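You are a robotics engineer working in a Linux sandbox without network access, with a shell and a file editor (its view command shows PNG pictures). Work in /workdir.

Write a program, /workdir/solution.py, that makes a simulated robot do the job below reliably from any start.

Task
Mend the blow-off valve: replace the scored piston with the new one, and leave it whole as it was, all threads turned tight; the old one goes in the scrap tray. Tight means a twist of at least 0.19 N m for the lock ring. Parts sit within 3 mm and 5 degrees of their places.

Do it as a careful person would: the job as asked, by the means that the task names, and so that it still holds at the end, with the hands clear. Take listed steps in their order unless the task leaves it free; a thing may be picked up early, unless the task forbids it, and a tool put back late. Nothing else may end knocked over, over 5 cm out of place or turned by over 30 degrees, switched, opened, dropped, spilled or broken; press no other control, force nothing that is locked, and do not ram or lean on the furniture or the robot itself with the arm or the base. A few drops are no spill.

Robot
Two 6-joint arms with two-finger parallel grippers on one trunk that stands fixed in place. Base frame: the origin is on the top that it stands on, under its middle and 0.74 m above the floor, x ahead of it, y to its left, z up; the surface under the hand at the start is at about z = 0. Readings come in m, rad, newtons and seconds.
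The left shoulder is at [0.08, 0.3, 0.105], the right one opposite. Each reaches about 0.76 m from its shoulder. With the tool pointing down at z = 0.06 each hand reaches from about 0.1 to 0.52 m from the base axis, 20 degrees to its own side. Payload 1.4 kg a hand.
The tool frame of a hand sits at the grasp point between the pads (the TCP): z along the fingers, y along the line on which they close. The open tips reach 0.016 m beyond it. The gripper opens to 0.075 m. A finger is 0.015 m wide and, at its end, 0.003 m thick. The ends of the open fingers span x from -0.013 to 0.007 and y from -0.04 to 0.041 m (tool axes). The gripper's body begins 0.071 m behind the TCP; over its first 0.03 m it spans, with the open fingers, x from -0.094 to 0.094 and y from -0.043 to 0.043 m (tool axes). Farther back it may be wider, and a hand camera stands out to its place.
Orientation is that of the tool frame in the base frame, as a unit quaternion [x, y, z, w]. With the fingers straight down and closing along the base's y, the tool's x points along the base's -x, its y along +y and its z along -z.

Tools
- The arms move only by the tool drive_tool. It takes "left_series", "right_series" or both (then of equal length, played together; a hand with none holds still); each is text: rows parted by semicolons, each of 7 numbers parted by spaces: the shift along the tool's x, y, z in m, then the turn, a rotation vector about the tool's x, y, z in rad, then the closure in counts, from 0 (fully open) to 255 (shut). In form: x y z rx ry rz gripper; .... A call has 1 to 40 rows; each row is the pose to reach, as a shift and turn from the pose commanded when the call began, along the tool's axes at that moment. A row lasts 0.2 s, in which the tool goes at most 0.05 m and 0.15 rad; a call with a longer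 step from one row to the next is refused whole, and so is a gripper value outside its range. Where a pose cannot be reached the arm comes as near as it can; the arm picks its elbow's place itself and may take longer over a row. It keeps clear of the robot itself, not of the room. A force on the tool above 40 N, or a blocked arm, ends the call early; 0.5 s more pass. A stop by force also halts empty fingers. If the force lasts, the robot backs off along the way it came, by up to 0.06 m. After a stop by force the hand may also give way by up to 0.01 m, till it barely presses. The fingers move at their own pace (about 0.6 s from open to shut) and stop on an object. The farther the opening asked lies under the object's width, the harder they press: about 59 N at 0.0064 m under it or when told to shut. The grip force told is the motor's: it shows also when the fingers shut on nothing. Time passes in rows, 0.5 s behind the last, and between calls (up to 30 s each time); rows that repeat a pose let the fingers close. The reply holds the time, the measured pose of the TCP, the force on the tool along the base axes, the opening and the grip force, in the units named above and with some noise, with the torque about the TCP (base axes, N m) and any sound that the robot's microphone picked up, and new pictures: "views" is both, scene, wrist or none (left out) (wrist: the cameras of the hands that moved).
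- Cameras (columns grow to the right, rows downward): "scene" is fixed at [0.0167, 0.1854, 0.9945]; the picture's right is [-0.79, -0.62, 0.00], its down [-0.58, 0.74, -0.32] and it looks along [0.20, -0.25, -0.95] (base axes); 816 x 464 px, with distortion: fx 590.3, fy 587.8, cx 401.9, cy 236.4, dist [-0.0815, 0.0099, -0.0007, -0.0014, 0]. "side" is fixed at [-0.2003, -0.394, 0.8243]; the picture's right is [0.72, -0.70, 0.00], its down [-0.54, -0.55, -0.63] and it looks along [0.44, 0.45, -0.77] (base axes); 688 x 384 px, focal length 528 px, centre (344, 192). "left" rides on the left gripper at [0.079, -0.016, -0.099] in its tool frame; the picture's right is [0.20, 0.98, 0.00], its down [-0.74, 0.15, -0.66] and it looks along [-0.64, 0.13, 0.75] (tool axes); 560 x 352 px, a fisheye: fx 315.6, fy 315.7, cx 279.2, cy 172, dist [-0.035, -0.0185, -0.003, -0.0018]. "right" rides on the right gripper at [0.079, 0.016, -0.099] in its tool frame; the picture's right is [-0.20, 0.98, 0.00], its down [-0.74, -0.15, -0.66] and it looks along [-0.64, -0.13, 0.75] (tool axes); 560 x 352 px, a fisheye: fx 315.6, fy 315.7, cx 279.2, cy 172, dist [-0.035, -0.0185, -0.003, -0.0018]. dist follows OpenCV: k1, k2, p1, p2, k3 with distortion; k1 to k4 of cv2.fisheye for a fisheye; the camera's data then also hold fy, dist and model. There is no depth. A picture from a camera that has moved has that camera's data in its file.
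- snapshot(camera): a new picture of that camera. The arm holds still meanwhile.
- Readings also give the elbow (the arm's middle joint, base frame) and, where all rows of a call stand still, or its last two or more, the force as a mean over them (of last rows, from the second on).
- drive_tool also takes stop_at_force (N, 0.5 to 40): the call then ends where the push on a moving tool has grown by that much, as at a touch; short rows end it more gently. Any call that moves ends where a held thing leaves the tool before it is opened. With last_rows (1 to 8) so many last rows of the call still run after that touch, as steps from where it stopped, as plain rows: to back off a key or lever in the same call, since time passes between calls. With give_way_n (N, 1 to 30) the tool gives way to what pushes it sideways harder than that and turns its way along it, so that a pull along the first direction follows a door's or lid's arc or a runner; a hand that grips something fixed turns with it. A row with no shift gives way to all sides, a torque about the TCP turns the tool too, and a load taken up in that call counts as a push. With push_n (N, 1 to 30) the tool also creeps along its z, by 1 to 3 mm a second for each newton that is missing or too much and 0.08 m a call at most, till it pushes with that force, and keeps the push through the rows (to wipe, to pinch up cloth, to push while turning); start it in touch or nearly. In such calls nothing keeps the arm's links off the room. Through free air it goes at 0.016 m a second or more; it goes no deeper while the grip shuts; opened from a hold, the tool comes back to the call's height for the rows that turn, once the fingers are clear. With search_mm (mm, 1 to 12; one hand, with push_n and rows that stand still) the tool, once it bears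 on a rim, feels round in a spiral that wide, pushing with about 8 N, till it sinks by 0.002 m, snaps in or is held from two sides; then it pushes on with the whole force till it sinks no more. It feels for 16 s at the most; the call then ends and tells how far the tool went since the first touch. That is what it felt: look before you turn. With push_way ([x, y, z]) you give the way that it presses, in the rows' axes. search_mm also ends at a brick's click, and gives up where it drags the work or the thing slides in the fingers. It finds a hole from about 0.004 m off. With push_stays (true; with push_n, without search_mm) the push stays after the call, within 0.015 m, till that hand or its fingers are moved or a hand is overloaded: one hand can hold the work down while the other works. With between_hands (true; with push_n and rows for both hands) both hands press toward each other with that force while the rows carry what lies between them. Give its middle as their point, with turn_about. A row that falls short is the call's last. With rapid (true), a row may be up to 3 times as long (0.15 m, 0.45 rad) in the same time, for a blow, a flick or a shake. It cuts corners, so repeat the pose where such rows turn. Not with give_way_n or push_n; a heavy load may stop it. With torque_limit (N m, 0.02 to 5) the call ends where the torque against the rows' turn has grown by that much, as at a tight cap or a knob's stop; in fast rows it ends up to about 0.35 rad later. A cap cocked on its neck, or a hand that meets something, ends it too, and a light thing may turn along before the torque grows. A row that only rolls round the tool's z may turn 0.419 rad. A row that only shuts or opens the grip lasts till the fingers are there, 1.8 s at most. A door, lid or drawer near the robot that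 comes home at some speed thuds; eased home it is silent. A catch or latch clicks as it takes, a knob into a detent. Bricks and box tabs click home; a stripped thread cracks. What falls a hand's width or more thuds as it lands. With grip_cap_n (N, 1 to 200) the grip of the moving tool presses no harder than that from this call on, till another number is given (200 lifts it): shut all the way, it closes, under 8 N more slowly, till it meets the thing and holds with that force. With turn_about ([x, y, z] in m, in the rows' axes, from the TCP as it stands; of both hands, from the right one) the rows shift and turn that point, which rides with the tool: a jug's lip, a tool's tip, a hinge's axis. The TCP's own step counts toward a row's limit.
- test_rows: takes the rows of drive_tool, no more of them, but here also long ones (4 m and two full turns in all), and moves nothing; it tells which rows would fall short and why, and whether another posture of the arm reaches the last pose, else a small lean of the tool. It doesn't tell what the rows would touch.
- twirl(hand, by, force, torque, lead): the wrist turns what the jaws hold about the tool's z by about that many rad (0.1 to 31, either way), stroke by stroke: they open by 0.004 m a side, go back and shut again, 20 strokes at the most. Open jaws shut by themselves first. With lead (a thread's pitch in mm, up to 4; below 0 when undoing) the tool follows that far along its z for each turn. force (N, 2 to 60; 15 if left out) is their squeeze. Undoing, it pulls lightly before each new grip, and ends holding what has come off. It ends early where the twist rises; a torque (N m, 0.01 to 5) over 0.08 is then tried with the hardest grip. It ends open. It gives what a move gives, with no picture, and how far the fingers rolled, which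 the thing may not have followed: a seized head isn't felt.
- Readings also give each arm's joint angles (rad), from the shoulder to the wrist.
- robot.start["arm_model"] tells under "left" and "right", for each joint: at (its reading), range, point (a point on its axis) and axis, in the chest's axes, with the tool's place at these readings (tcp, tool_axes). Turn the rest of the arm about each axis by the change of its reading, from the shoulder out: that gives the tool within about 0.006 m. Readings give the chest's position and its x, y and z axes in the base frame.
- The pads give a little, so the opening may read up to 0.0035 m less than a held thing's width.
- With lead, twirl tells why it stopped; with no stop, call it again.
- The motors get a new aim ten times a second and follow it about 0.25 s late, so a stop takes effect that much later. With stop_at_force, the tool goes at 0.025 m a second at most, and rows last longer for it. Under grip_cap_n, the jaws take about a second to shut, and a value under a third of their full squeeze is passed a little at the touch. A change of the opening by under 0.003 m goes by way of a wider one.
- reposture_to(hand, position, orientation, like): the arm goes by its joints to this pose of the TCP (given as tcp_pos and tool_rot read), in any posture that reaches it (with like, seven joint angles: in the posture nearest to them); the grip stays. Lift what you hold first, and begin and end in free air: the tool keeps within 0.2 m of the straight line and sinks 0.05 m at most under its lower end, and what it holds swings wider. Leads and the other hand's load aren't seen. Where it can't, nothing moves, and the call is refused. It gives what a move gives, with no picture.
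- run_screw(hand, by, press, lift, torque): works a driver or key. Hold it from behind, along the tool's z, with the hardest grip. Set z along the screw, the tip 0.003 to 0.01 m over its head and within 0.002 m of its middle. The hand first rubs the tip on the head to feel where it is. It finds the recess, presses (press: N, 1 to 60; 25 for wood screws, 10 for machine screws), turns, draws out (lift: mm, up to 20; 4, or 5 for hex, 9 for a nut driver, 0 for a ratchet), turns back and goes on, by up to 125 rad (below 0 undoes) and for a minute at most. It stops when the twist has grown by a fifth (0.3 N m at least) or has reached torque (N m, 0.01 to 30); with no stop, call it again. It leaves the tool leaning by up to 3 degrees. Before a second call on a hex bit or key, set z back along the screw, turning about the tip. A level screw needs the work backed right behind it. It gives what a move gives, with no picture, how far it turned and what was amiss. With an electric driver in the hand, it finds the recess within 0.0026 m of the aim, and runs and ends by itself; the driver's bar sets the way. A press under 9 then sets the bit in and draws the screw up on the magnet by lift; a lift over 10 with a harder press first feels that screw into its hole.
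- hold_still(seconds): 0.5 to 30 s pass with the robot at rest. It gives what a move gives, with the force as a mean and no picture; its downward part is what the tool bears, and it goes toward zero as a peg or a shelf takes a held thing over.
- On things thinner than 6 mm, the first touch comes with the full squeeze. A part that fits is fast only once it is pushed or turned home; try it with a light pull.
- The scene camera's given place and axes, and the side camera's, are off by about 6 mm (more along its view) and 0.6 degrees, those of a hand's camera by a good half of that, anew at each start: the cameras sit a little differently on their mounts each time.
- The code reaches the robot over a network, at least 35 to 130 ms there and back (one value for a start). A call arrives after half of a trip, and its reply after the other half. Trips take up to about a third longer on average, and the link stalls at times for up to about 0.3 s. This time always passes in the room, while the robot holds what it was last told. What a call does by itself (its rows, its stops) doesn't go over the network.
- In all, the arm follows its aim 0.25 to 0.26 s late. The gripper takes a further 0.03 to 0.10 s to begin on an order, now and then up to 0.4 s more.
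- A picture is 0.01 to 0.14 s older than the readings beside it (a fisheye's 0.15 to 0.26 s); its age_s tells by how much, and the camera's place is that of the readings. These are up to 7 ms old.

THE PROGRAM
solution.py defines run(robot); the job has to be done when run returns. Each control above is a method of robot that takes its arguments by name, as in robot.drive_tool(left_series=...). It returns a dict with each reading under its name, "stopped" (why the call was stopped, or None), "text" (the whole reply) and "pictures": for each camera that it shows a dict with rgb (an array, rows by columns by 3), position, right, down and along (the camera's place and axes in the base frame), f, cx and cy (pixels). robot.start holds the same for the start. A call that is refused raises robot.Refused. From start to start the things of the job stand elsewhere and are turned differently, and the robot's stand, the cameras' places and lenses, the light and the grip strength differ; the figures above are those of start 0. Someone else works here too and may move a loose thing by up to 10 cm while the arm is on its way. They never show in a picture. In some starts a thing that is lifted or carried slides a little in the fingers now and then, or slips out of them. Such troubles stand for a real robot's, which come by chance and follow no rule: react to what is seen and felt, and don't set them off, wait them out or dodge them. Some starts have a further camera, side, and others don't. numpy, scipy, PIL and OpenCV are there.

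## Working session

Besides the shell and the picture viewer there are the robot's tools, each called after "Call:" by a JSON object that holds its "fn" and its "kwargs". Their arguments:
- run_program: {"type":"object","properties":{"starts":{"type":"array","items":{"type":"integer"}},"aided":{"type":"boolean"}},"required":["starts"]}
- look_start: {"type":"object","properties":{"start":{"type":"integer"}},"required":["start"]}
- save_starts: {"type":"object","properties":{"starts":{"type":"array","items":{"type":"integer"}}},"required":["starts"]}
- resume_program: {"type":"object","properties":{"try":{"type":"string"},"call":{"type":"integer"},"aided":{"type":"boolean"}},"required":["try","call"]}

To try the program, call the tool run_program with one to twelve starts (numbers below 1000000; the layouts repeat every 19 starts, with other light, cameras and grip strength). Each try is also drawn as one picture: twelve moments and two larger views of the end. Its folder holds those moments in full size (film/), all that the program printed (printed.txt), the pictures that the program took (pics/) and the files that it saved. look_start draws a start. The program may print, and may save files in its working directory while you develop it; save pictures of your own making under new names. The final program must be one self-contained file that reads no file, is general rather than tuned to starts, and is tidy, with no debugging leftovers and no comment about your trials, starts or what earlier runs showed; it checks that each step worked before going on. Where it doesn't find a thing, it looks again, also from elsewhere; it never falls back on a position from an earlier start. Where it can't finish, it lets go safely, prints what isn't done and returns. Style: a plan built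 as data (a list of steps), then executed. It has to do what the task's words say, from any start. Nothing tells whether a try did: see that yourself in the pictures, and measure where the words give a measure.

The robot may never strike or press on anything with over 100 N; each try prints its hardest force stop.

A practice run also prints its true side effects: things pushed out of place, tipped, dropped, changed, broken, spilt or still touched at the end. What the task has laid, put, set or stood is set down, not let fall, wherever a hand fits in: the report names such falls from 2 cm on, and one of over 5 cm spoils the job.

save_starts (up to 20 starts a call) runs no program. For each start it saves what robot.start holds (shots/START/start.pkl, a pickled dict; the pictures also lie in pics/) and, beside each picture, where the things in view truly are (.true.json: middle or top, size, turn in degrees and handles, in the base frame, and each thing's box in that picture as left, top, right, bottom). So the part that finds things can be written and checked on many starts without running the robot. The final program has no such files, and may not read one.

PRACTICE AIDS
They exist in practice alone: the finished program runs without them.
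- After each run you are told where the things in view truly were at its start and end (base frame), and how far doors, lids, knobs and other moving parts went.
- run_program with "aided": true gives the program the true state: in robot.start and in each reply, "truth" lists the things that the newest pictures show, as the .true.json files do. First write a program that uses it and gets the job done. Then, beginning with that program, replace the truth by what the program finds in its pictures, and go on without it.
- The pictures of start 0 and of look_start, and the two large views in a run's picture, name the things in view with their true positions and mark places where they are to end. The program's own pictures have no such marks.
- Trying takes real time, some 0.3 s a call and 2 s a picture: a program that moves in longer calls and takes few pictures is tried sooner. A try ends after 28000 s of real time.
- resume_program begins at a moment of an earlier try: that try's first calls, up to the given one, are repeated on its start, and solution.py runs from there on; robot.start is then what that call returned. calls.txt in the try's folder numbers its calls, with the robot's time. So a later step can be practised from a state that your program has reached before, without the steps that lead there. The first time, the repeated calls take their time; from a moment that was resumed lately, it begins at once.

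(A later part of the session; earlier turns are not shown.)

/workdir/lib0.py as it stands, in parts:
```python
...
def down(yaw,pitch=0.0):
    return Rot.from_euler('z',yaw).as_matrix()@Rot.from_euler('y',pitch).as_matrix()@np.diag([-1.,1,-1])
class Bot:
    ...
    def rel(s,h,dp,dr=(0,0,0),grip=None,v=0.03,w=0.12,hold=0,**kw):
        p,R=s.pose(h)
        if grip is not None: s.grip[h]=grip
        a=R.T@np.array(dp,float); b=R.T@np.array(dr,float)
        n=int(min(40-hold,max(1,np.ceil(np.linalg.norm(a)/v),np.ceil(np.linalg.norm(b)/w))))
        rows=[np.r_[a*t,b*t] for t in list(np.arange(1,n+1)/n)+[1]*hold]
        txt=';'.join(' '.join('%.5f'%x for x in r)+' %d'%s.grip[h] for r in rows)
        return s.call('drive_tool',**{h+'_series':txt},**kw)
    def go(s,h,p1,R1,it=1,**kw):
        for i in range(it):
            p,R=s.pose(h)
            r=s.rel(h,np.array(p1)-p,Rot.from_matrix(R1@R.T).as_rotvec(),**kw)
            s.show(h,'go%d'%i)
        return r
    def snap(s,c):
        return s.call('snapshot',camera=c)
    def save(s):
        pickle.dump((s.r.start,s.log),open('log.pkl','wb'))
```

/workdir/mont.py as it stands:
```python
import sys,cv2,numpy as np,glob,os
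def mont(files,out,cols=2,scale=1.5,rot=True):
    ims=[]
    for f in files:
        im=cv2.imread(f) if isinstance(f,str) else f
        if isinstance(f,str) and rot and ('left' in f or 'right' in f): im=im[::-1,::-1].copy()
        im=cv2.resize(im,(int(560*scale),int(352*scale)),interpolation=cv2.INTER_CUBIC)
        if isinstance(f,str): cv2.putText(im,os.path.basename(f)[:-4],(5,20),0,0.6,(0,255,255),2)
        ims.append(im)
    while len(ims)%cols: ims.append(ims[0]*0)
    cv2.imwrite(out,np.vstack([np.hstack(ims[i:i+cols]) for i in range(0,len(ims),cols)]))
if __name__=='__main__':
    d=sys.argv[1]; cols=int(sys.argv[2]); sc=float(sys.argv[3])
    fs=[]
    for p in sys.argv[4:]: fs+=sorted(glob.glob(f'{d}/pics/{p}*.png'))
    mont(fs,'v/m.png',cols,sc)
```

View /workdir/v/m.png

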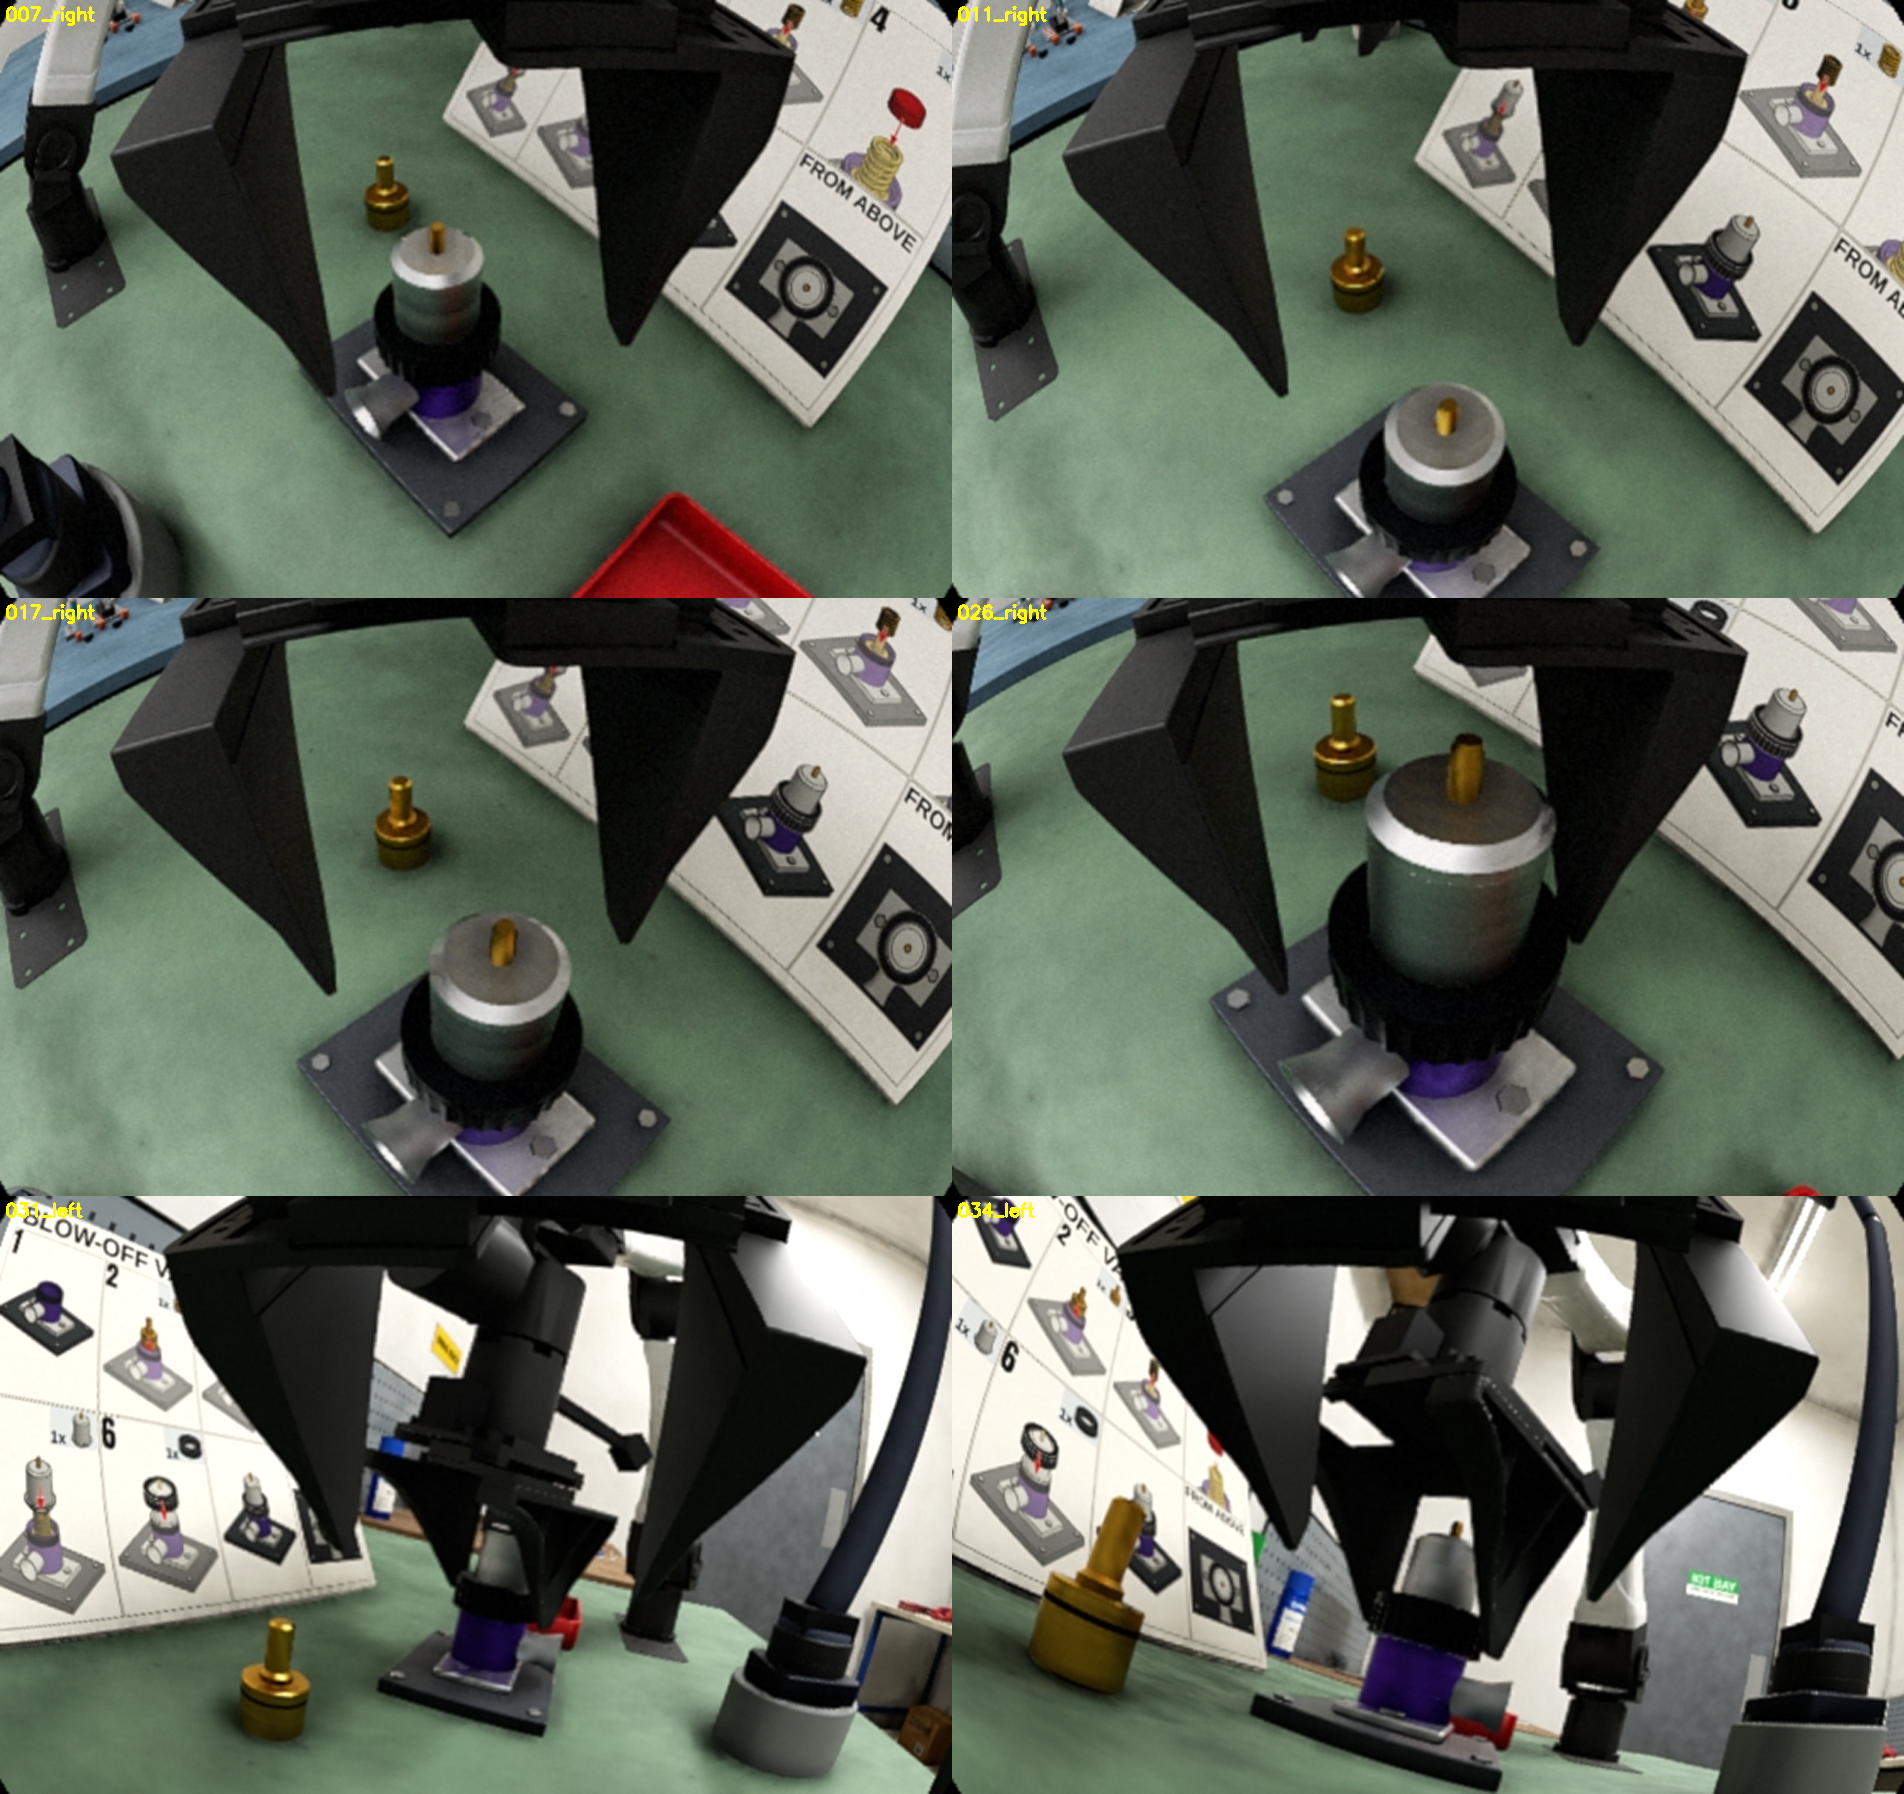

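```bash
cd /workdir && cat > geo.py <<'E'
import numpy as np,cv2,json,pickle
from scipy.spatial.transform import Rotation as Rot
from scipy.optimize import least_squares
np.set_printoptions(precision=4,suppress=True,linewidth=200)
class Cam:
    def __init__(s,d):
        s.p=np.array(d['position'],float); s.R=Rot.from_matrix(np.array([d['right'],d['down'],d['along']]).T).as_matrix()
        s.f=np.array([d['f'],d.get('fy',d['f'])]); s.c=np.array([d['cx'],d['cy']]); s.model=d.get('model'); s.k=np.array(d.get('dist',[0]*5),float); s.rgb=d.get('rgb')
    def moved(s,x):
        import copy
        c=copy.copy(s); c.p=s.p+x[:3]; c.R=Rot.from_rotvec(x[3:6]).as_matrix()@s.R; return c
    def proj(s,P):
        q=(np.asarray(P,float)-s.p)@s.R
        if s.model=='fisheye':
            r=np.hypot(q[...,0],q[...,1])+1e-12; t=np.arctan2(r,q[...,2]); t2=t*t; k=s.k
            d=t*(1+t2*(k[0]+t2*(k[1]+t2*(k[2]+t2*k[3]))))
            return q[...,:2]*(d/r)[...,None]*s.f+s.c
        x=q[...,0]/q[...,2];y=q[...,1]/q[...,2];r2=x*x+y*y;k=s.k
        g=1+r2*(k[0]+r2*(k[1]+r2*k[4]))
        return np.stack([x*g+2*k[2]*x*y+k[3]*(r2+2*x*x),y*g+k[2]*(r2+2*y*y)+2*k[3]*x*y],-1)*s.f+s.c
    def ray(s,uv):
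        m=(np.asarray(uv,float)-s.c)/s.f
        if s.model=='fisheye':
            d=np.linalg.norm(m,axis=-1)+1e-12;t=d.copy();k=s.k
            for i in range(20):
                t2=t*t;t=d/(1+t2*(k[0]+t2*(k[1]+t2*(k[2]+t2*k[3]))))
            q=np.concatenate([m*(np.sin(t)/d)[...,None],np.cos(t)[...,None]],-1)
        else:
            n=m.copy();k=s.k
            for i in range(10):
                x,y=n[...,0],n[...,1];r2=x*x+y*y;g=1+r2*(k[0]+r2*(k[1]+r2*k[4]))
                n=(m-np.stack([2*k[2]*x*y+k[3]*(r2+2*x*x),k[2]*(r2+2*y*y)+2*k[3]*x*y],-1))/g[...,None]
            q=np.concatenate([n,np.ones_like(n[...,:1])],-1);q/=np.linalg.norm(q,axis=-1,keepdims=True)
        return q@s.R.T
    def onz(s,uv,z):
        r=s.ray(uv);return s.p+r*((z-s.p[2])/r[...,2])[...,None]
def load(run,name):
    d=json.load(open(f'{run}/pics/{name}.json'));d['rgb']=cv2.imread(f'{run}/pics/{name}.png')[...,::-1].copy();return Cam(d)
E
python3 -c "
from geo import *
for n in ['007_right','011_right','017_right','026_right']:
    c=load('runs/002_start0',n)
def un(p,i):
    x,y=p;x-=952*(i%2);y-=598*(i//2);return np.array([559-((x+.5)/1.7-.5),351-((y+.5)/1.7-.5)])
c=load('runs/002_start0','007_right')
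for nm,p,z in [('bolt',(567,409),.013),('bolt',(451,510),.013),('corner',(587,414),.01),('corner',(451,535),.01),('fl',(525,406),.016),('fl',(457,460),.016),('fl',(358,361),.016),('nip',(436,226),.119),('fb',(481,419),.018)]: print(nm,c.onz(un(p,0),z))
c=load('runs/002_start0','026_right')
for nm,p,z in [('bolt',(1638,1068),.013),('bolt',(1238,998),.013),('corner',(1663,1070),.01),('corner',(1210,1000),.01),('fl',(1576,1068),.016),('fl',(1472,1168),.016),('fl',(1303,993),.016),('nip',(1466,740),.119),('fb',(1513,1099),.018)]: print(nm,c.onz(un(p,3),z))
for s in range(19):
    d=pickle.load(open(f'shots/{s}/start.pkl','rb'))
    o=[]
    for h in ['left','right']:
        c=Cam(d['pictures'][h]);R=Rot.from_quat(d[h+'_tool_rot']).as_matrix();p=np.array(d[h+'_tcp_pos'])
        o+=[R.T@(c.p-p),R.T@c.R[:,2],c.f[0],c.c,c.rgb.shape]
    print(s,*o)
"

```

```text
bolt [ 0.2491 -0.0788  0.013 ]
bolt [ 0.1686 -0.0807  0.013 ]
corner [ 0.2562 -0.0874  0.01  ]
corner [ 0.1609 -0.0895  0.01  ]
fl [ 0.2328 -0.0637  0.016 ]
fl [ 0.1871 -0.0636  0.016 ]
fl [0.184  0.0165 0.016 ]
nip [ 0.2152 -0.0223  0.119 ]
fb [ 0.2103 -0.0551  0.018 ]
bolt [ 0.2586 -0.079   0.013 ]
bolt [0.1739 0.0344 0.013 ]
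corner [ 0.2663 -0.0867  0.01  ]
corner [0.1647 0.0429 0.01  ]
fl [ 0.2418 -0.0632  0.016 ]
fl [ 0.1948 -0.0635  0.016 ]
fl [0.1934 0.0188 0.016 ]
nip [ 0.2258 -0.02    0.119 ]
fb [ 0.2187 -0.0563  0.018 ]
0 [ 0.0783 -0.017  -0.0989] [-0.643   0.1327  0.7542] 315.6 [279.2 172. ] (352, 560, 3) [ 0.0785  0.0168 -0.0992] [-0.6418 -0.1347  0.7549] 315.6 [279.2 172. ] (352, 560, 3)
1 [ 0.0798 -0.0156 -0.0989] [-0.6434  0.1327  0.754 ] 315.6 [279.2 172. ] (352, 560, 3) [ 0.08    0.0159 -0.0989] [-0.6425 -0.133   0.7547] 315.6 [279.2 172. ] (352, 560, 3)
2 [ 0.08   -0.0165 -0.0988] [-0.6424  0.1353  0.7543] 315.6 [279.2 172. ] (352, 560, 3) [ 0.0785  0.0158 -0.0987] [-0.6406 -0.1318  0.7565] 315.6 [279.2 172. ] (352, 560, 3)
3 [ 0.0795 -0.0158 -0.0992] [-0.6443  0.1328  0.7532] 315.6 [279.2 172. ] (352, 560, 3) [ 0.0798  0.0163 -0.099 ] [-0.6433 -0.1335  0.7539] 315.6 [279.2 172. ] (352, 560, 3)
4 [ 0.0801 -0.0158 -0.0989] [-0.6436  0.1329  0.7537] 315.6 [279.2 172. ] (352, 560, 3) [ 0.0796  0.0161 -0.0988] [-0.643  -0.1341  0.7541] 315.6 [279.2 172. ] (352, 560, 3)
5 [ 0.0784 -0.0169 -0.0992] [-0.6442  0.1317  0.7534] 315.6 [279.2 172. ] (352, 560, 3) [ 0.0789  0.0168 -0.099 ] [-0.6433 -0.1349  0.7536] 315.6 [279.2 172. ] (352, 560, 3)
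6 [ 0.0801 -0.0162 -0.0988] [-0.6441  0.1346  0.753 ] 315.6 [279.2 172. ] (352, 560, 3) [ 0.0793  0.016  -0.0989] [-0.6442 -0.1336  0.7531] 315.6 [279.2 172. ] (352, 560, 3)
7 [ 0.0783 -0.0165 -0.0992] [-0.6426  0.1311  0.7549] 315.6 [279.2 172. ] (352, 560, 3) [ 0.0783  0.0165 -0.0993] [-0.6407 -0.1346  0.7559] 315.6 [279.2 172. ] (352, 560, 3)
8 [ 0.0786 -0.0155 -0.0989] [-0.6427  0.1348  0.7541] 315.6 [279.2 172. ] (352, 560, 3) [ 0.0794  0.0167 -0.0989] [-0.6427 -0.1325  0.7546] 315.6 [279.2 172. ] (352, 560, 3)
9 [ 0.0782 -0.0171 -0.0994] [-0.6421  0.1354  0.7546] 315.6 [279.2 172. ] (352, 560, 3) [ 0.0785  0.0166 -0.0992] [-0.6433 -0.1329  0.754 ] 315.6 [279.2 172. ] (352, 560, 3)
10 [ 0.0801 -0.0161 -0.0991] [-0.6436  0.1335  0.7536] 315.6 [279.2 172. ] (352, 560, 3) [ 0.0792  0.0161 -0.0988] [-0.6425 -0.1328  0.7547] 315.6 [279.2 172. ] (352, 560, 3)
11 [ 0.0795 -0.0156 -0.099 ] [-0.6433  0.134   0.7538] 315.6 [279.2 172. ] (352, 560, 3) [ 0.0797  0.0162 -0.099 ] [-0.6441 -0.1335  0.7532] 315.6 [279.2 172. ] (352, 560, 3)
12 [ 0.0785 -0.0167 -0.0981] [-0.6413  0.1325  0.7557] 315.6 [279.2 172. ] (352, 560, 3) [ 0.0789  0.0159 -0.099 ] [-0.6418 -0.1342  0.755 ] 315.6 [279.2 172. ] (352, 560, 3)
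13 [ 0.0798 -0.0173 -0.099 ] [-0.642   0.1335  0.755 ] 315.6 [279.2 172. ] (352, 560, 3) [ 0.0786  0.0161 -0.099 ] [-0.6416 -0.1341  0.7552] 315.6 [279.2 172. ] (352, 560, 3)
14 [ 0.0783 -0.0159 -0.0991] [-0.6412  0.1327  0.7558] 315.6 [279.2 172. ] (352, 560, 3) [ 0.0794  0.0169 -0.099 ] [-0.6426 -0.1345  0.7543] 315.6 [279.2 172. ] (352, 560, 3)
15 [ 0.0754 -0.0155 -0.0944] [-0.6424  0.1358  0.7542] 315.6 [279.2 172. ] (352, 560, 3) [ 0.0791  0.0158 -0.0993] [-0.6425 -0.1319  0.7549] 315.6 [279.2 172. ] (352, 560, 3)
16 [ 0.0791 -0.0156 -0.0991] [-0.6426  0.1339  0.7544] 315.6 [279.2 172. ] (352, 560, 3) [ 0.0788  0.0162 -0.0984] [-0.6431 -0.1335  0.7541] 315.6 [279.2 172. ] (352, 560, 3)
17 [ 0.078  -0.0171 -0.0995] [-0.6423  0.1344  0.7545] 315.6 [279.2 172. ] (352, 560, 3) [ 0.0788  0.0167 -0.0994] [-0.6433 -0.1328  0.754 ] 315.6 [279.2 172. ] (352, 560, 3)
18 [ 0.0781 -0.0169 -0.0996] [-0.6415  0.136   0.755 ] 315.6 [279.2 172. ] (352, 560, 3) [ 0.0784  0.0165 -0.0989] [-0.6419 -0.1321  0.7553] 315.6 [279.2 172. ] (352, 560, 3)
```

```bash
cd /workdir && python3 -c "
from mont import *
mont([f'shots/{s}/pics/000_left.png' for s in [0,1,2,3,4,5,9,12,15]]+[f'shots/{s}/pics/000_right.png' for s in [0,1,2,3,4,5,9]],'v/m.png',4,0.9)
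"

```

```text
(no output)
```

View /workdir/v/m.png

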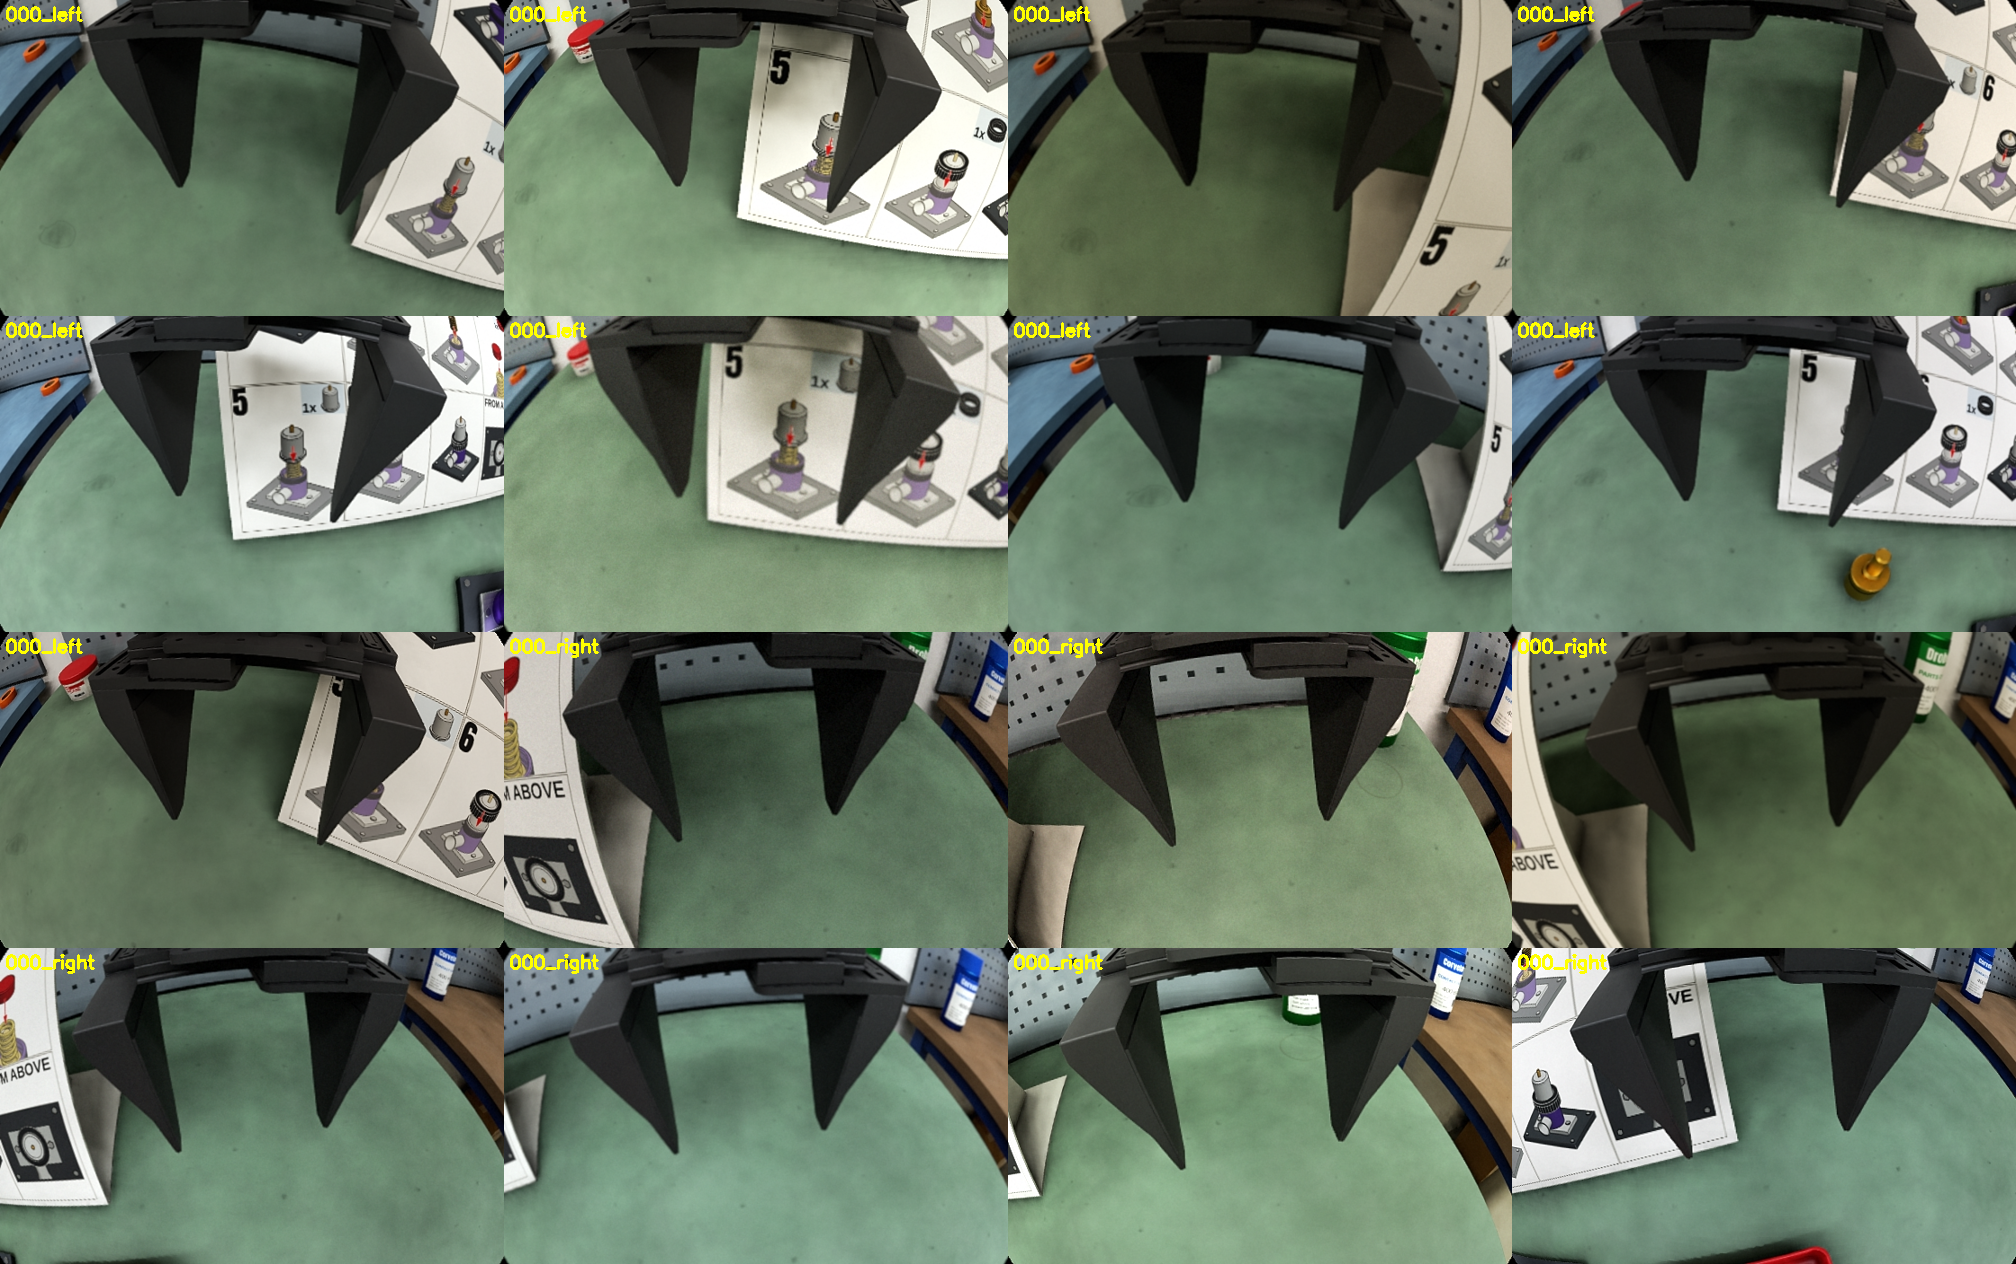

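```bash
cd /workdir && cat lib0.py - > solution.py <<'E'
def run(robot):
    b=Bot(robot)
    T={t['name']:t for t in robot.start['truth']}
    V=np.array(T['lock ring']['centre']);V[2]=0
    for h,sg in (('right',-1),('left',1)):
        b.rel(h,[-0.1,0,0.03])
        b.go(h,[0.25,sg*0.40,0.12],down(sg*0.6))
        for g in (0,60,120,180,235,0):
            b.rel(h,[0,0,0],grip=g,hold=4); b.snap(h)
        b.go(h,[0.25,sg*0.30,0.16],down(0))
        rad=np.arctan2(V[1]-sg*0.3,V[0]-0.06)
        for dy,d,z,pt in [(0,0.10,0.15,0),(0,0.06,0.15,0),(0,0.02,0.15,0),(0.7,0.08,0.15,0),(1.4,0.08,0.15,0),(1.4,0.03,0.15,0),(0.7,0.03,0.15,0),(-0.7,0.03,0.15,0),(-0.7,0.08,0.15,0),(-1.4,0.08,0.15,0),(-1.4,0.03,0.15,0),(0,0.03,0.15,0),(0,0.08,0.15,0),(0,0.08,0.10,0),(0,0.08,0.06,0),(0,0.08,0.06,-0.4),(0,0.08,0.15,-0.3),(0,0.0,0.15,0.3),(0,0.10,0.15,0)]:
            yaw=rad+dy;u=np.array([np.cos(yaw),np.sin(yaw),0])
            b.go(h,V-d*u+[0,0,z],down(yaw,pt),hold=1);b.snap(h)
        b.go(h,[0.25,sg*0.33,0.16],down(0))
    b.save()
E
```

```text
(no output)
```

Call:
{"fn": "run_program", "kwargs": {"starts": [6,14], "aided": true}}

```text
start 6: the program ran to its end; ended at 106 s after 108 calls; force stops 0; side effects: none; picture: runs/003_start6/film.png
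truly, at the start (base frame, m): new piston middle [0.149, 0.136, 0.027], turned -44.0 degrees; valve dome middle [0.215, 0.03, 0.088], turned -90.0 degrees; lock ring middle [0.215, 0.03, 0.062], turned -90.0 degrees; scrap top [0.2, -0.16, 0.004], turned -90.0 degrees; scrap tray middle [0.2, -0.16, 0.015], turned -90.0 degrees; leaflet middle [0.494, 0.047, 0.133], turned -90.0 degrees; aerosol can middle [0.63, -0.53, 0.098], turned -76.0 degrees; sealed tub middle [0.63, 0.58, 0.025], turned -104.0 degrees
truly, at the end (base frame, m): new piston middle [0.149, 0.136, 0.027], turned -44.0 degrees; valve dome middle [0.215, 0.03, 0.088], turned -90.0 degrees; lock ring middle [0.215, 0.03, 0.062], turned -90.0 degrees; scrap top [0.2, -0.16, 0.004], turned -90.0 degrees; scrap tray middle [0.2, -0.16, 0.015], turned -90.0 degrees; leaflet middle [0.494, 0.047, 0.133], turned -90.0 degrees; aerosol can middle [0.63, -0.53, 0.098], turned -76.0 degrees
T [-0.02, -0.01, 0.0] w 0.0751 0.0 None
go0 t 74.0 left [0.2042 0.0465 0.1519] z [ 0.0035 -0.002  -1.    ] yaw -60.4 F [-3.6, 7.4, -5.1] T [-0.1, 0.02, -0.08] w 0.0751 0.0 None
go0 t 76.0 left [0.1412 0.0583 0.1515] z [-0.0029  0.0066 -1.    ] yaw -20.2 F [0.5, -0.8, 1.4] T [-0.01, -0.01, -0.03] w 0.0751 0.0 None
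go0 t 78.1 left [0.1413 0.0047 0.1488] z [ 0.0004 -0.002  -1.    ] yaw 20.3 F [-0.8, 1.4, -1.5] T [0.0, -0.01, 0.0] w 0.0751 0.1 None
go0 t 79.4 left [0.1861 0.0179 0.1511] z [ 0.005  -0.0052 -1.    ] yaw 20.3 F [-1.3, 0.1, -0.9] T [-0.04, -0.01, 0.01] w 0.0751 0.1 None
go0 t 81.4 left [0.186  0.0418 0.1495] z [-0.0032  0.0046 -1.    ] yaw -19.9 F [-0.2, 1.4, -3.0] T [-0.01, -0.03, 0.02] w 0.0751 0.0 None
go0 t 84.7 left [0.2215 0.0591 0.1491] z [-0.0026  0.0031 -1.    ] yaw -100.2 F [-2.2, 3.3, -3.4] T [0.01, -0.04, 0.11] w 0.0751 0.0 None
go0 t 86.0 left [0.2281 0.1076 0.15  ] z [-0.0013  0.0015 -1.    ] yaw -100.4 F [0.6, -1.0, 1.0] T [0.02, -0.01, 0.02] w 0.0751 0.1 None
go0 t 88.1 left [0.2758 0.0813 0.1514] z [ 0.0071 -0.0081 -0.9999] yaw -140.7 F [-0.9, -0.4, -0.6] T [0.02, 0.0, 0.02] w 0.0751 0.1 None
go0 t 89.3 left [0.239  0.0509 0.1513] z [-0.0038 -0.0014 -1.    ] yaw -140.3 F [-1.9, 5.0, -3.5] T [-0.04, -0.05, -0.03] w 0.0751 0.1 None
go0 t 92.6 left [0.1986 0.0546 0.1478] z [-0.0014  0.0055 -1.    ] yaw -60.5 F [0.9, -2.3, 0.8] T [0.04, -0.01, -0.01] w 0.0751 0.1 None
go0 t 93.9 left [0.1747 0.0983 0.1498] z [ 0.0003  0.0045 -1.    ] yaw -59.9 F [1.3, -2.3, 1.4] T [0.04, 0.0, -0.05] w 0.0751 0.1 None
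go0 t 95.2 left [0.1755 0.0994 0.101 ] z [ 0.0007 -0.0027 -1.    ] yaw -59.6 F [0.8, -1.6, 0.0] T [-0.02, -0.01, 0.03] w 0.0751 0.1 None
go0 t 96.4 left [0.176  0.0998 0.0613] z [ 0.0032 -0.0065 -1.    ] yaw -60.4 F [-4.7, 3.3, -0.3] T [0.01, -0.08, 0.12] w 0.0751 0.1 None
go0 t 98.1 left [0.1753 0.0992 0.0585] z [ 0.1903 -0.3286 -0.9251] yaw -60.4 F [1.2, -1.5, 0.0] T [-0.01, 0.01, 0.0] w 0.0751 0.0 None
go0 t 99.8 left [0.1768 0.0994 0.1495] z [ 0.1502 -0.2651 -0.9524] yaw -60.1 F [-2.7, 1.0, -2.0] T [-0.06, -0.03, 0.03] w 0.0751 0.1 None
go0 t 101.5 left [0.2018 0.0545 0.1492] z [-0.051   0.0756 -0.9958] yaw -60.0 F [2.1, -6.0, 2.8] T [0.01, 0.01, 0.04] w 0.0751 0.1 None
go0 t 103.0 left [0.1635 0.117  0.1488] z [-0.0012  0.0099 -1.    ] yaw -60.3 F [1.7, -2.8, 1.5] T [0.01, 0.05, 0.0] w 0.0751 0.1 None
go0 t 105.5 left [0.2483 0.3318 0.1597] z [ 0.008 -0.002 -1.   ] yaw -0.1 F [2.9, -0.8, 2.7] T [-0.02, 0.01, -0.08] w 0.0751 0.1 None

start 14: the program ran to its end; ended at 99 s after 108 calls; force stops 0; side effects: none; picture: runs/003_start14/film.png
truly, at the start (base frame, m): new piston middle [0.182, 0.112, 0.027], turned -13.0 degrees; valve dome middle [0.265, -0.02, 0.088], turned -90.0 degrees; lock ring middle [0.265, -0.02, 0.062], turned -90.0 degrees; scrap top [0.25, -0.21, 0.004], turned -90.0 degrees; leaflet middle [0.498, -0.154, 0.133], turned -80.0 degrees; scrap tray middle [0.25, -0.21, 0.015], turned -90.0 degrees; sealed tub middle [0.68, 0.53, 0.025], turned -104.0 degrees; aerosol can middle [0.68, -0.58, 0.098], turned -76.0 degrees
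truly, at the end (base frame, m): new piston middle [0.182, 0.112, 0.027], turned -13.0 degrees; valve dome middle [0.265, -0.02, 0.088], turned -90.0 degrees; lock ring middle [0.265, -0.02, 0.062], turned -90.0 degrees; scrap top [0.25, -0.21, 0.004], turned -90.0 degrees; scrap tray middle [0.25, -0.21, 0.015], turned -90.0 degrees; leaflet middle [0.498, -0.154, 0.133], turned -80.0 degrees
 -2.7, 1.9] T [0.06, 0.02, 0.04] w 0.075 0.1 None
go0 t 69.9 left [0.2474 0.0055 0.1479] z [ 0.0025 -0.0037 -1.    ] yaw -57.6 F [0.2, -0.5, 0.8] T [-0.01, 0.01, -0.02] w 0.075 0.1 None
go0 t 71.9 left [0.1886 0.005  0.1481] z [-0.0081  0.0134 -0.9999] yaw -17.2 F [-1.8, 6.3, -3.2] T [-0.04, -0.06, -0.06] w 0.075 0.2 None
go0 t 73.9 left [ 0.1907 -0.051   0.1538] z [ 0.0071 -0.0149 -0.9999] yaw 22.8 F [-1.8, 3.0, -1.4] T [-0.03, 0.0, -0.03] w 0.075 0.1 None
go0 t 75.1 left [ 0.2382 -0.0306  0.1485] z [-0.0024  0.0016 -1.    ] yaw 23.0 F [-5.7, 6.8, -5.1] T [-0.05, -0.06, 0.05] w 0.075 0.1 None
go0 t 77.0 left [ 0.2351 -0.0126  0.1494] z [ 0.0037 -0.0026 -1.    ] yaw -16.9 F [0.0, 0.8, -1.0] T [0.05, -0.01, 0.01] w 0.075 0.0 None
go0 t 78.1 left [ 0.2394 -0.0096  0.1481] z [ 0.0068 -0.0058 -1.    ] yaw -27.1 F [5.8, -5.7, 4.2] T [0.06, 0.09, 0.04] w 0.075 0.0 None
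go0 t 81.1 left [0.2761 0.0584 0.1486] z [-0.0081  0.0062 -0.9999] yaw -97.5 F [1.3, -3.2, 1.0] T [0.03, 0.0, 0.03] w 0.075 0.0 None
go0 t 83.1 left [0.3214 0.0329 0.1524] z [ 0.0078 -0.0034 -1.    ] yaw -137.9 F [-5.1, 5.8, -3.9] T [-0.12, 0.01, 0.08] w 0.075 0.0 None
go0 t 84.3 left [0.289  0.0021 0.1472] z [ 0.0014 -0.0037 -1.    ] yaw -137.5 F [-0.7, 3.2, -1.4] T [-0.02, -0.01, -0.02] w 0.075 0.1 None
go0 t 86.1 left [0.2696 0.0045 0.1488] z [ 0.0048 -0.009  -0.9999] yaw -100.9 F [-0.2, 1.2, -0.9] T [-0.04, 0.02, -0.02] w 0.075 0.1 None
go0 t 88.3 left [0.2219 0.0441 0.1473] z [-0.0076  0.011  -0.9999] yaw -57.6 F [0.8, -3.1, 1.4] T [0.05, -0.01, -0.02] w 0.075 0.2 None
go0 t 89.5 left [0.2217 0.0465 0.0998] z [ 0.0026 -0.0037 -1.    ] yaw -57.1 F [1.1, -2.7, 0.3] T [0.03, 0.01, -0.03] w 0.075 0.1 None
go0 t 90.7 left [0.2214 0.048  0.0648] z [ 0.0059 -0.01   -0.9999] yaw -57.0 F [-0.5, 0.8, 1.2] T [0.04, 0.02, 0.0] w 0.075 0.2 None
go0 t 92.3 left [0.2224 0.0482 0.0571] z [ 0.2024 -0.3209 -0.9252] yaw -57.3 F [1.7, -1.7, -0.2] T [0.0, 0.06, 0.01] w 0.075 0.0 None
go0 t 93.8 left [0.2228 0.0491 0.1485] z [ 0.1629 -0.2498 -0.9545] yaw -57.6 F [-2.7, 5.0, -3.9] T [-0.09, 0.01, -0.04] w 0.075 0.0 None
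go0 t 95.2 left [0.2435 0.0126 0.1494] z [ 0.0021  0.008  -1.    ] yaw -57.4 F [-2.2, 3.1, -2.3] T [0.05, -0.02, -0.02] w 0.075 0.0 None
go0 t 96.6 left [0.2112 0.0654 0.149 ] z [-0.0033  0.0064 -1.    ] yaw -57.5 F [2.4, -2.1, 1.0] T [0.03, 0.01, -0.01] w 0.075 0.1 None
go0 t 99.0 left [0.2513 0.3263 0.1596] z [ 0.002 -0.006 -1.   ] yaw 0.3 F [0.6, -2.1, 1.0] T [0.02, -0.03, 0.08] w 0.075 0.1 None
```

```bash
cd /workdir; python3 -c "
from mont import *
fs=sorted(glob.glob('runs/003_start6/pics/*_right.png'))
print([f[-13:-10] for f in fs])
mont([fs[i] for i in [1,3,5,7,9,11,12,15,16,20,21,22]],'v/m.png',3,1.1)
"

```

```text
['000', '004', '007', '009', '011', '014', '016', '020', '022', '024', '026', '029', '031', '033', '036', '038', '040', '042', '045', '047', '049', '051', '054', '056', '058', '060']
```

View /workdir/v/m.png

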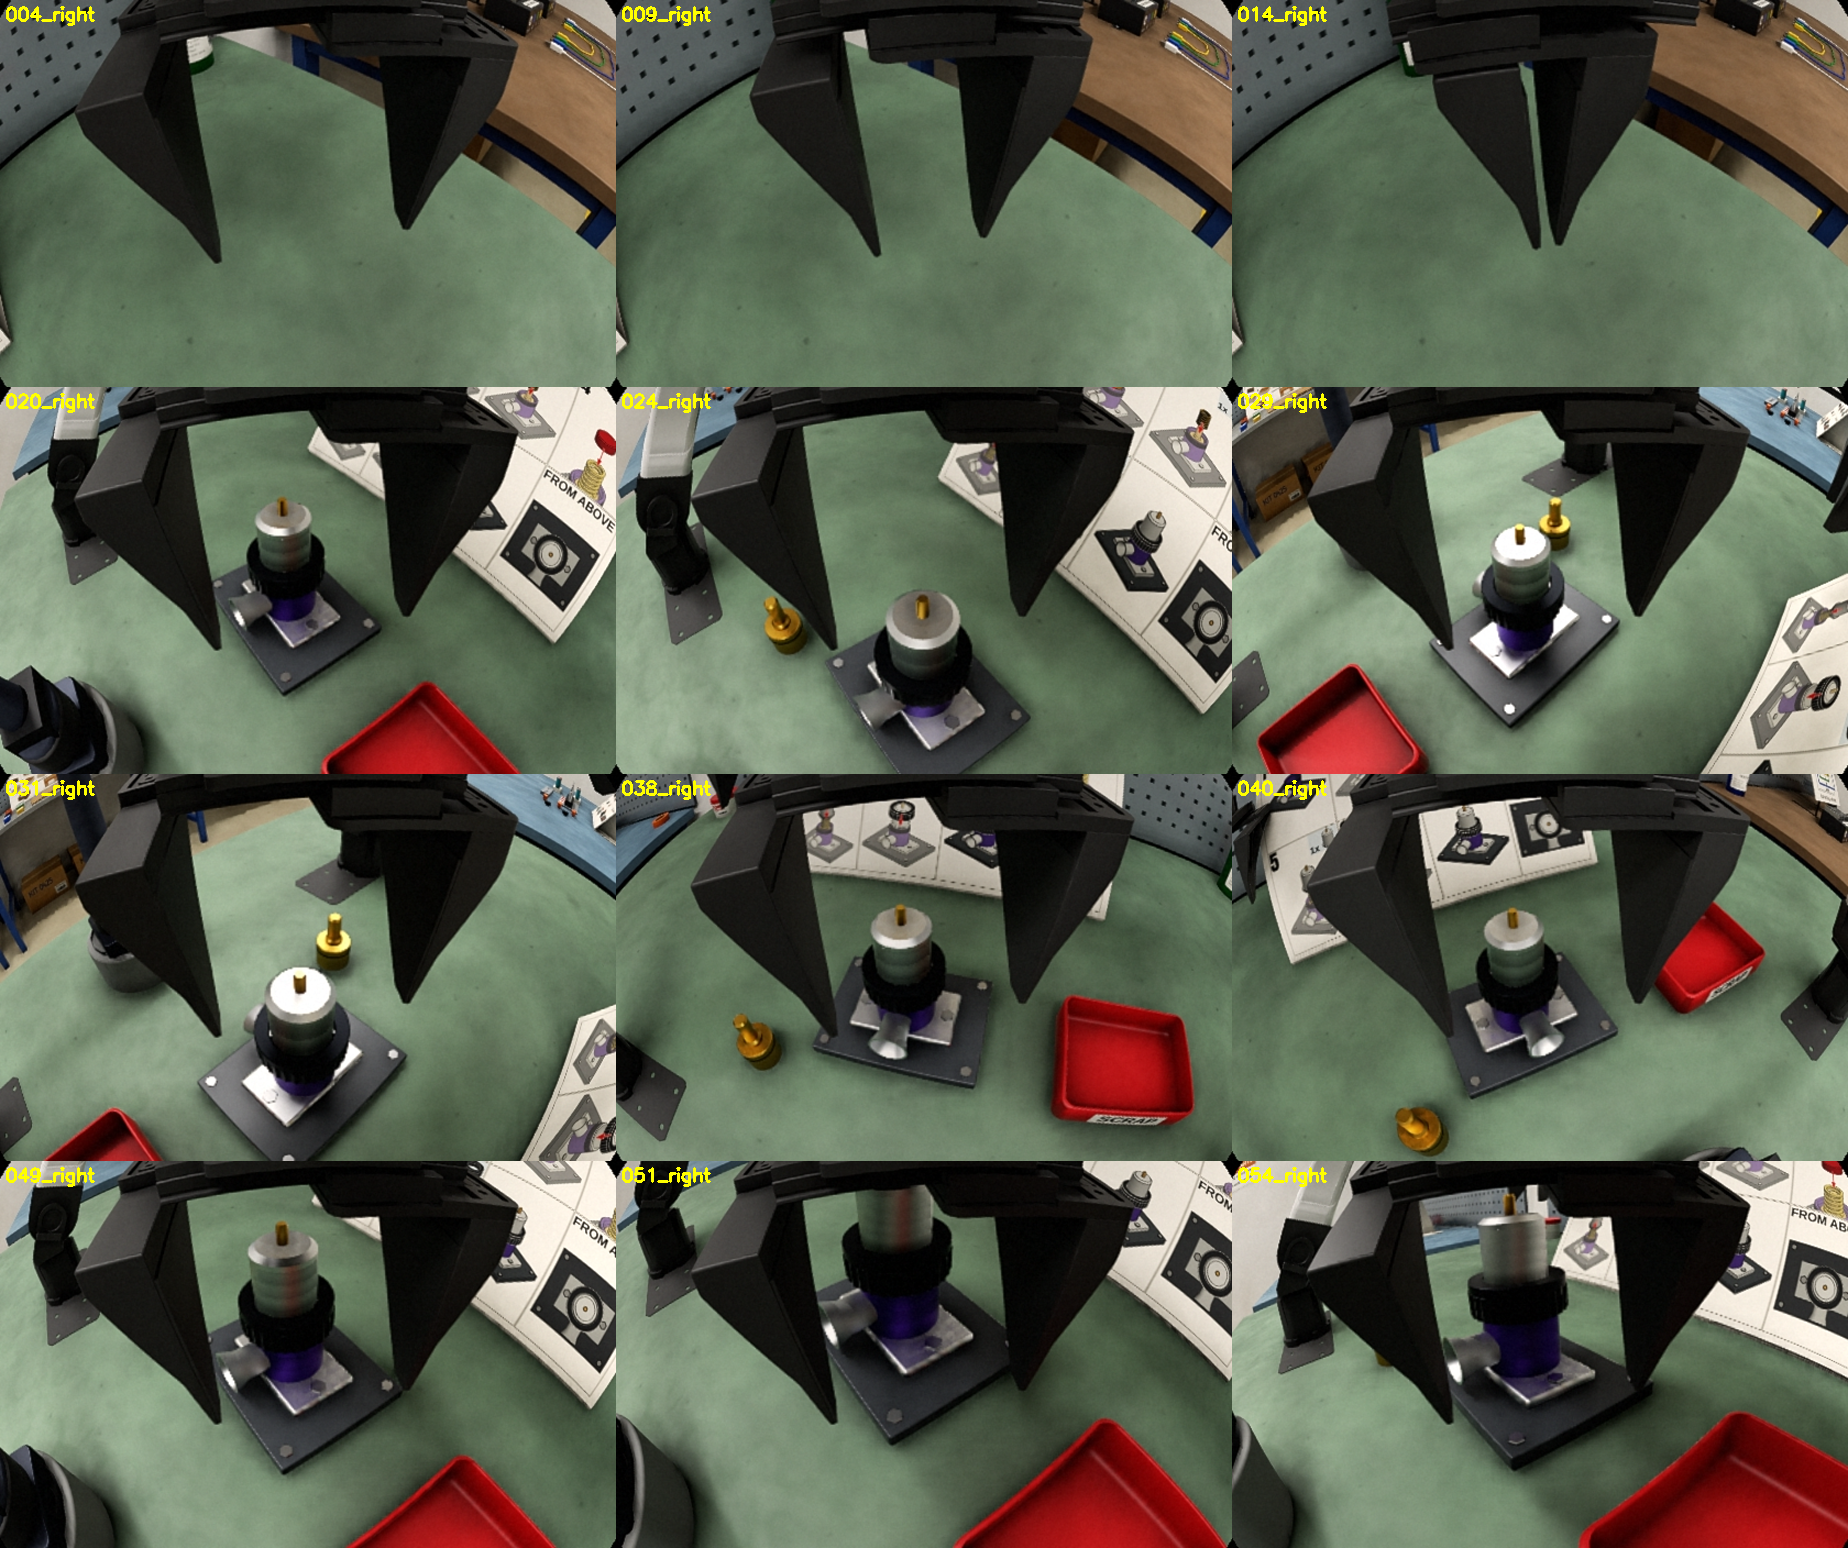

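```bash
cd /workdir && python3 -c "
import cv2,numpy as np
o=[]
for n in ['004','014']:
    im=cv2.imread(f'runs/003_start6/pics/{n}_right.png')
    im=(255*(im/255.)**0.6).astype(np.uint8)
    c=im[90:330,80:500];c=cv2.resize(c,None,fx=4,fy=4,interpolation=cv2.INTER_CUBIC)
    for x in range(80,500,20): cv2.line(c,((x-80)*4+2,0),((x-80)*4+2,8),(0,255,255));cv2.putText(c,str(x),((x-80)*4-10,22),0,0.4,(0,255,255))
    for y in range(100,330,20): cv2.line(c,(0,(y-90)*4+2),(8,(y-90)*4+2),(0,255,255));cv2.putText(c,str(y),(10,(y-90)*4+6),0,0.4,(0,255,255))
    o.append(c)
cv2.imwrite('v/m.png',np.vstack([o[0],o[1][:600]]))
import pickle
s,log=pickle.load(open('runs/003_start6/log.pkl','rb'))
print([(l[2].get('right_width'),l[2].get('left_width')) for l in log[:16]]); print(log[3][2].keys())
"

```

```text
[(0.0751, 0.0751), (0.0751, 0.0751), (0.0751, 0.0751), (None, None), (0.057, 0.0751), (None, None), (0.04, 0.0751), (None, None), (0.0219, 0.0751), (None, None), (0.0059, 0.0751), (None, None), (0.0751, 0.0751), (None, None), (0.0751, 0.0751), (0.0751, 0.0751)]
dict_keys(['stopped', 'text', 'taken', 'truth', 'pictures'])
```

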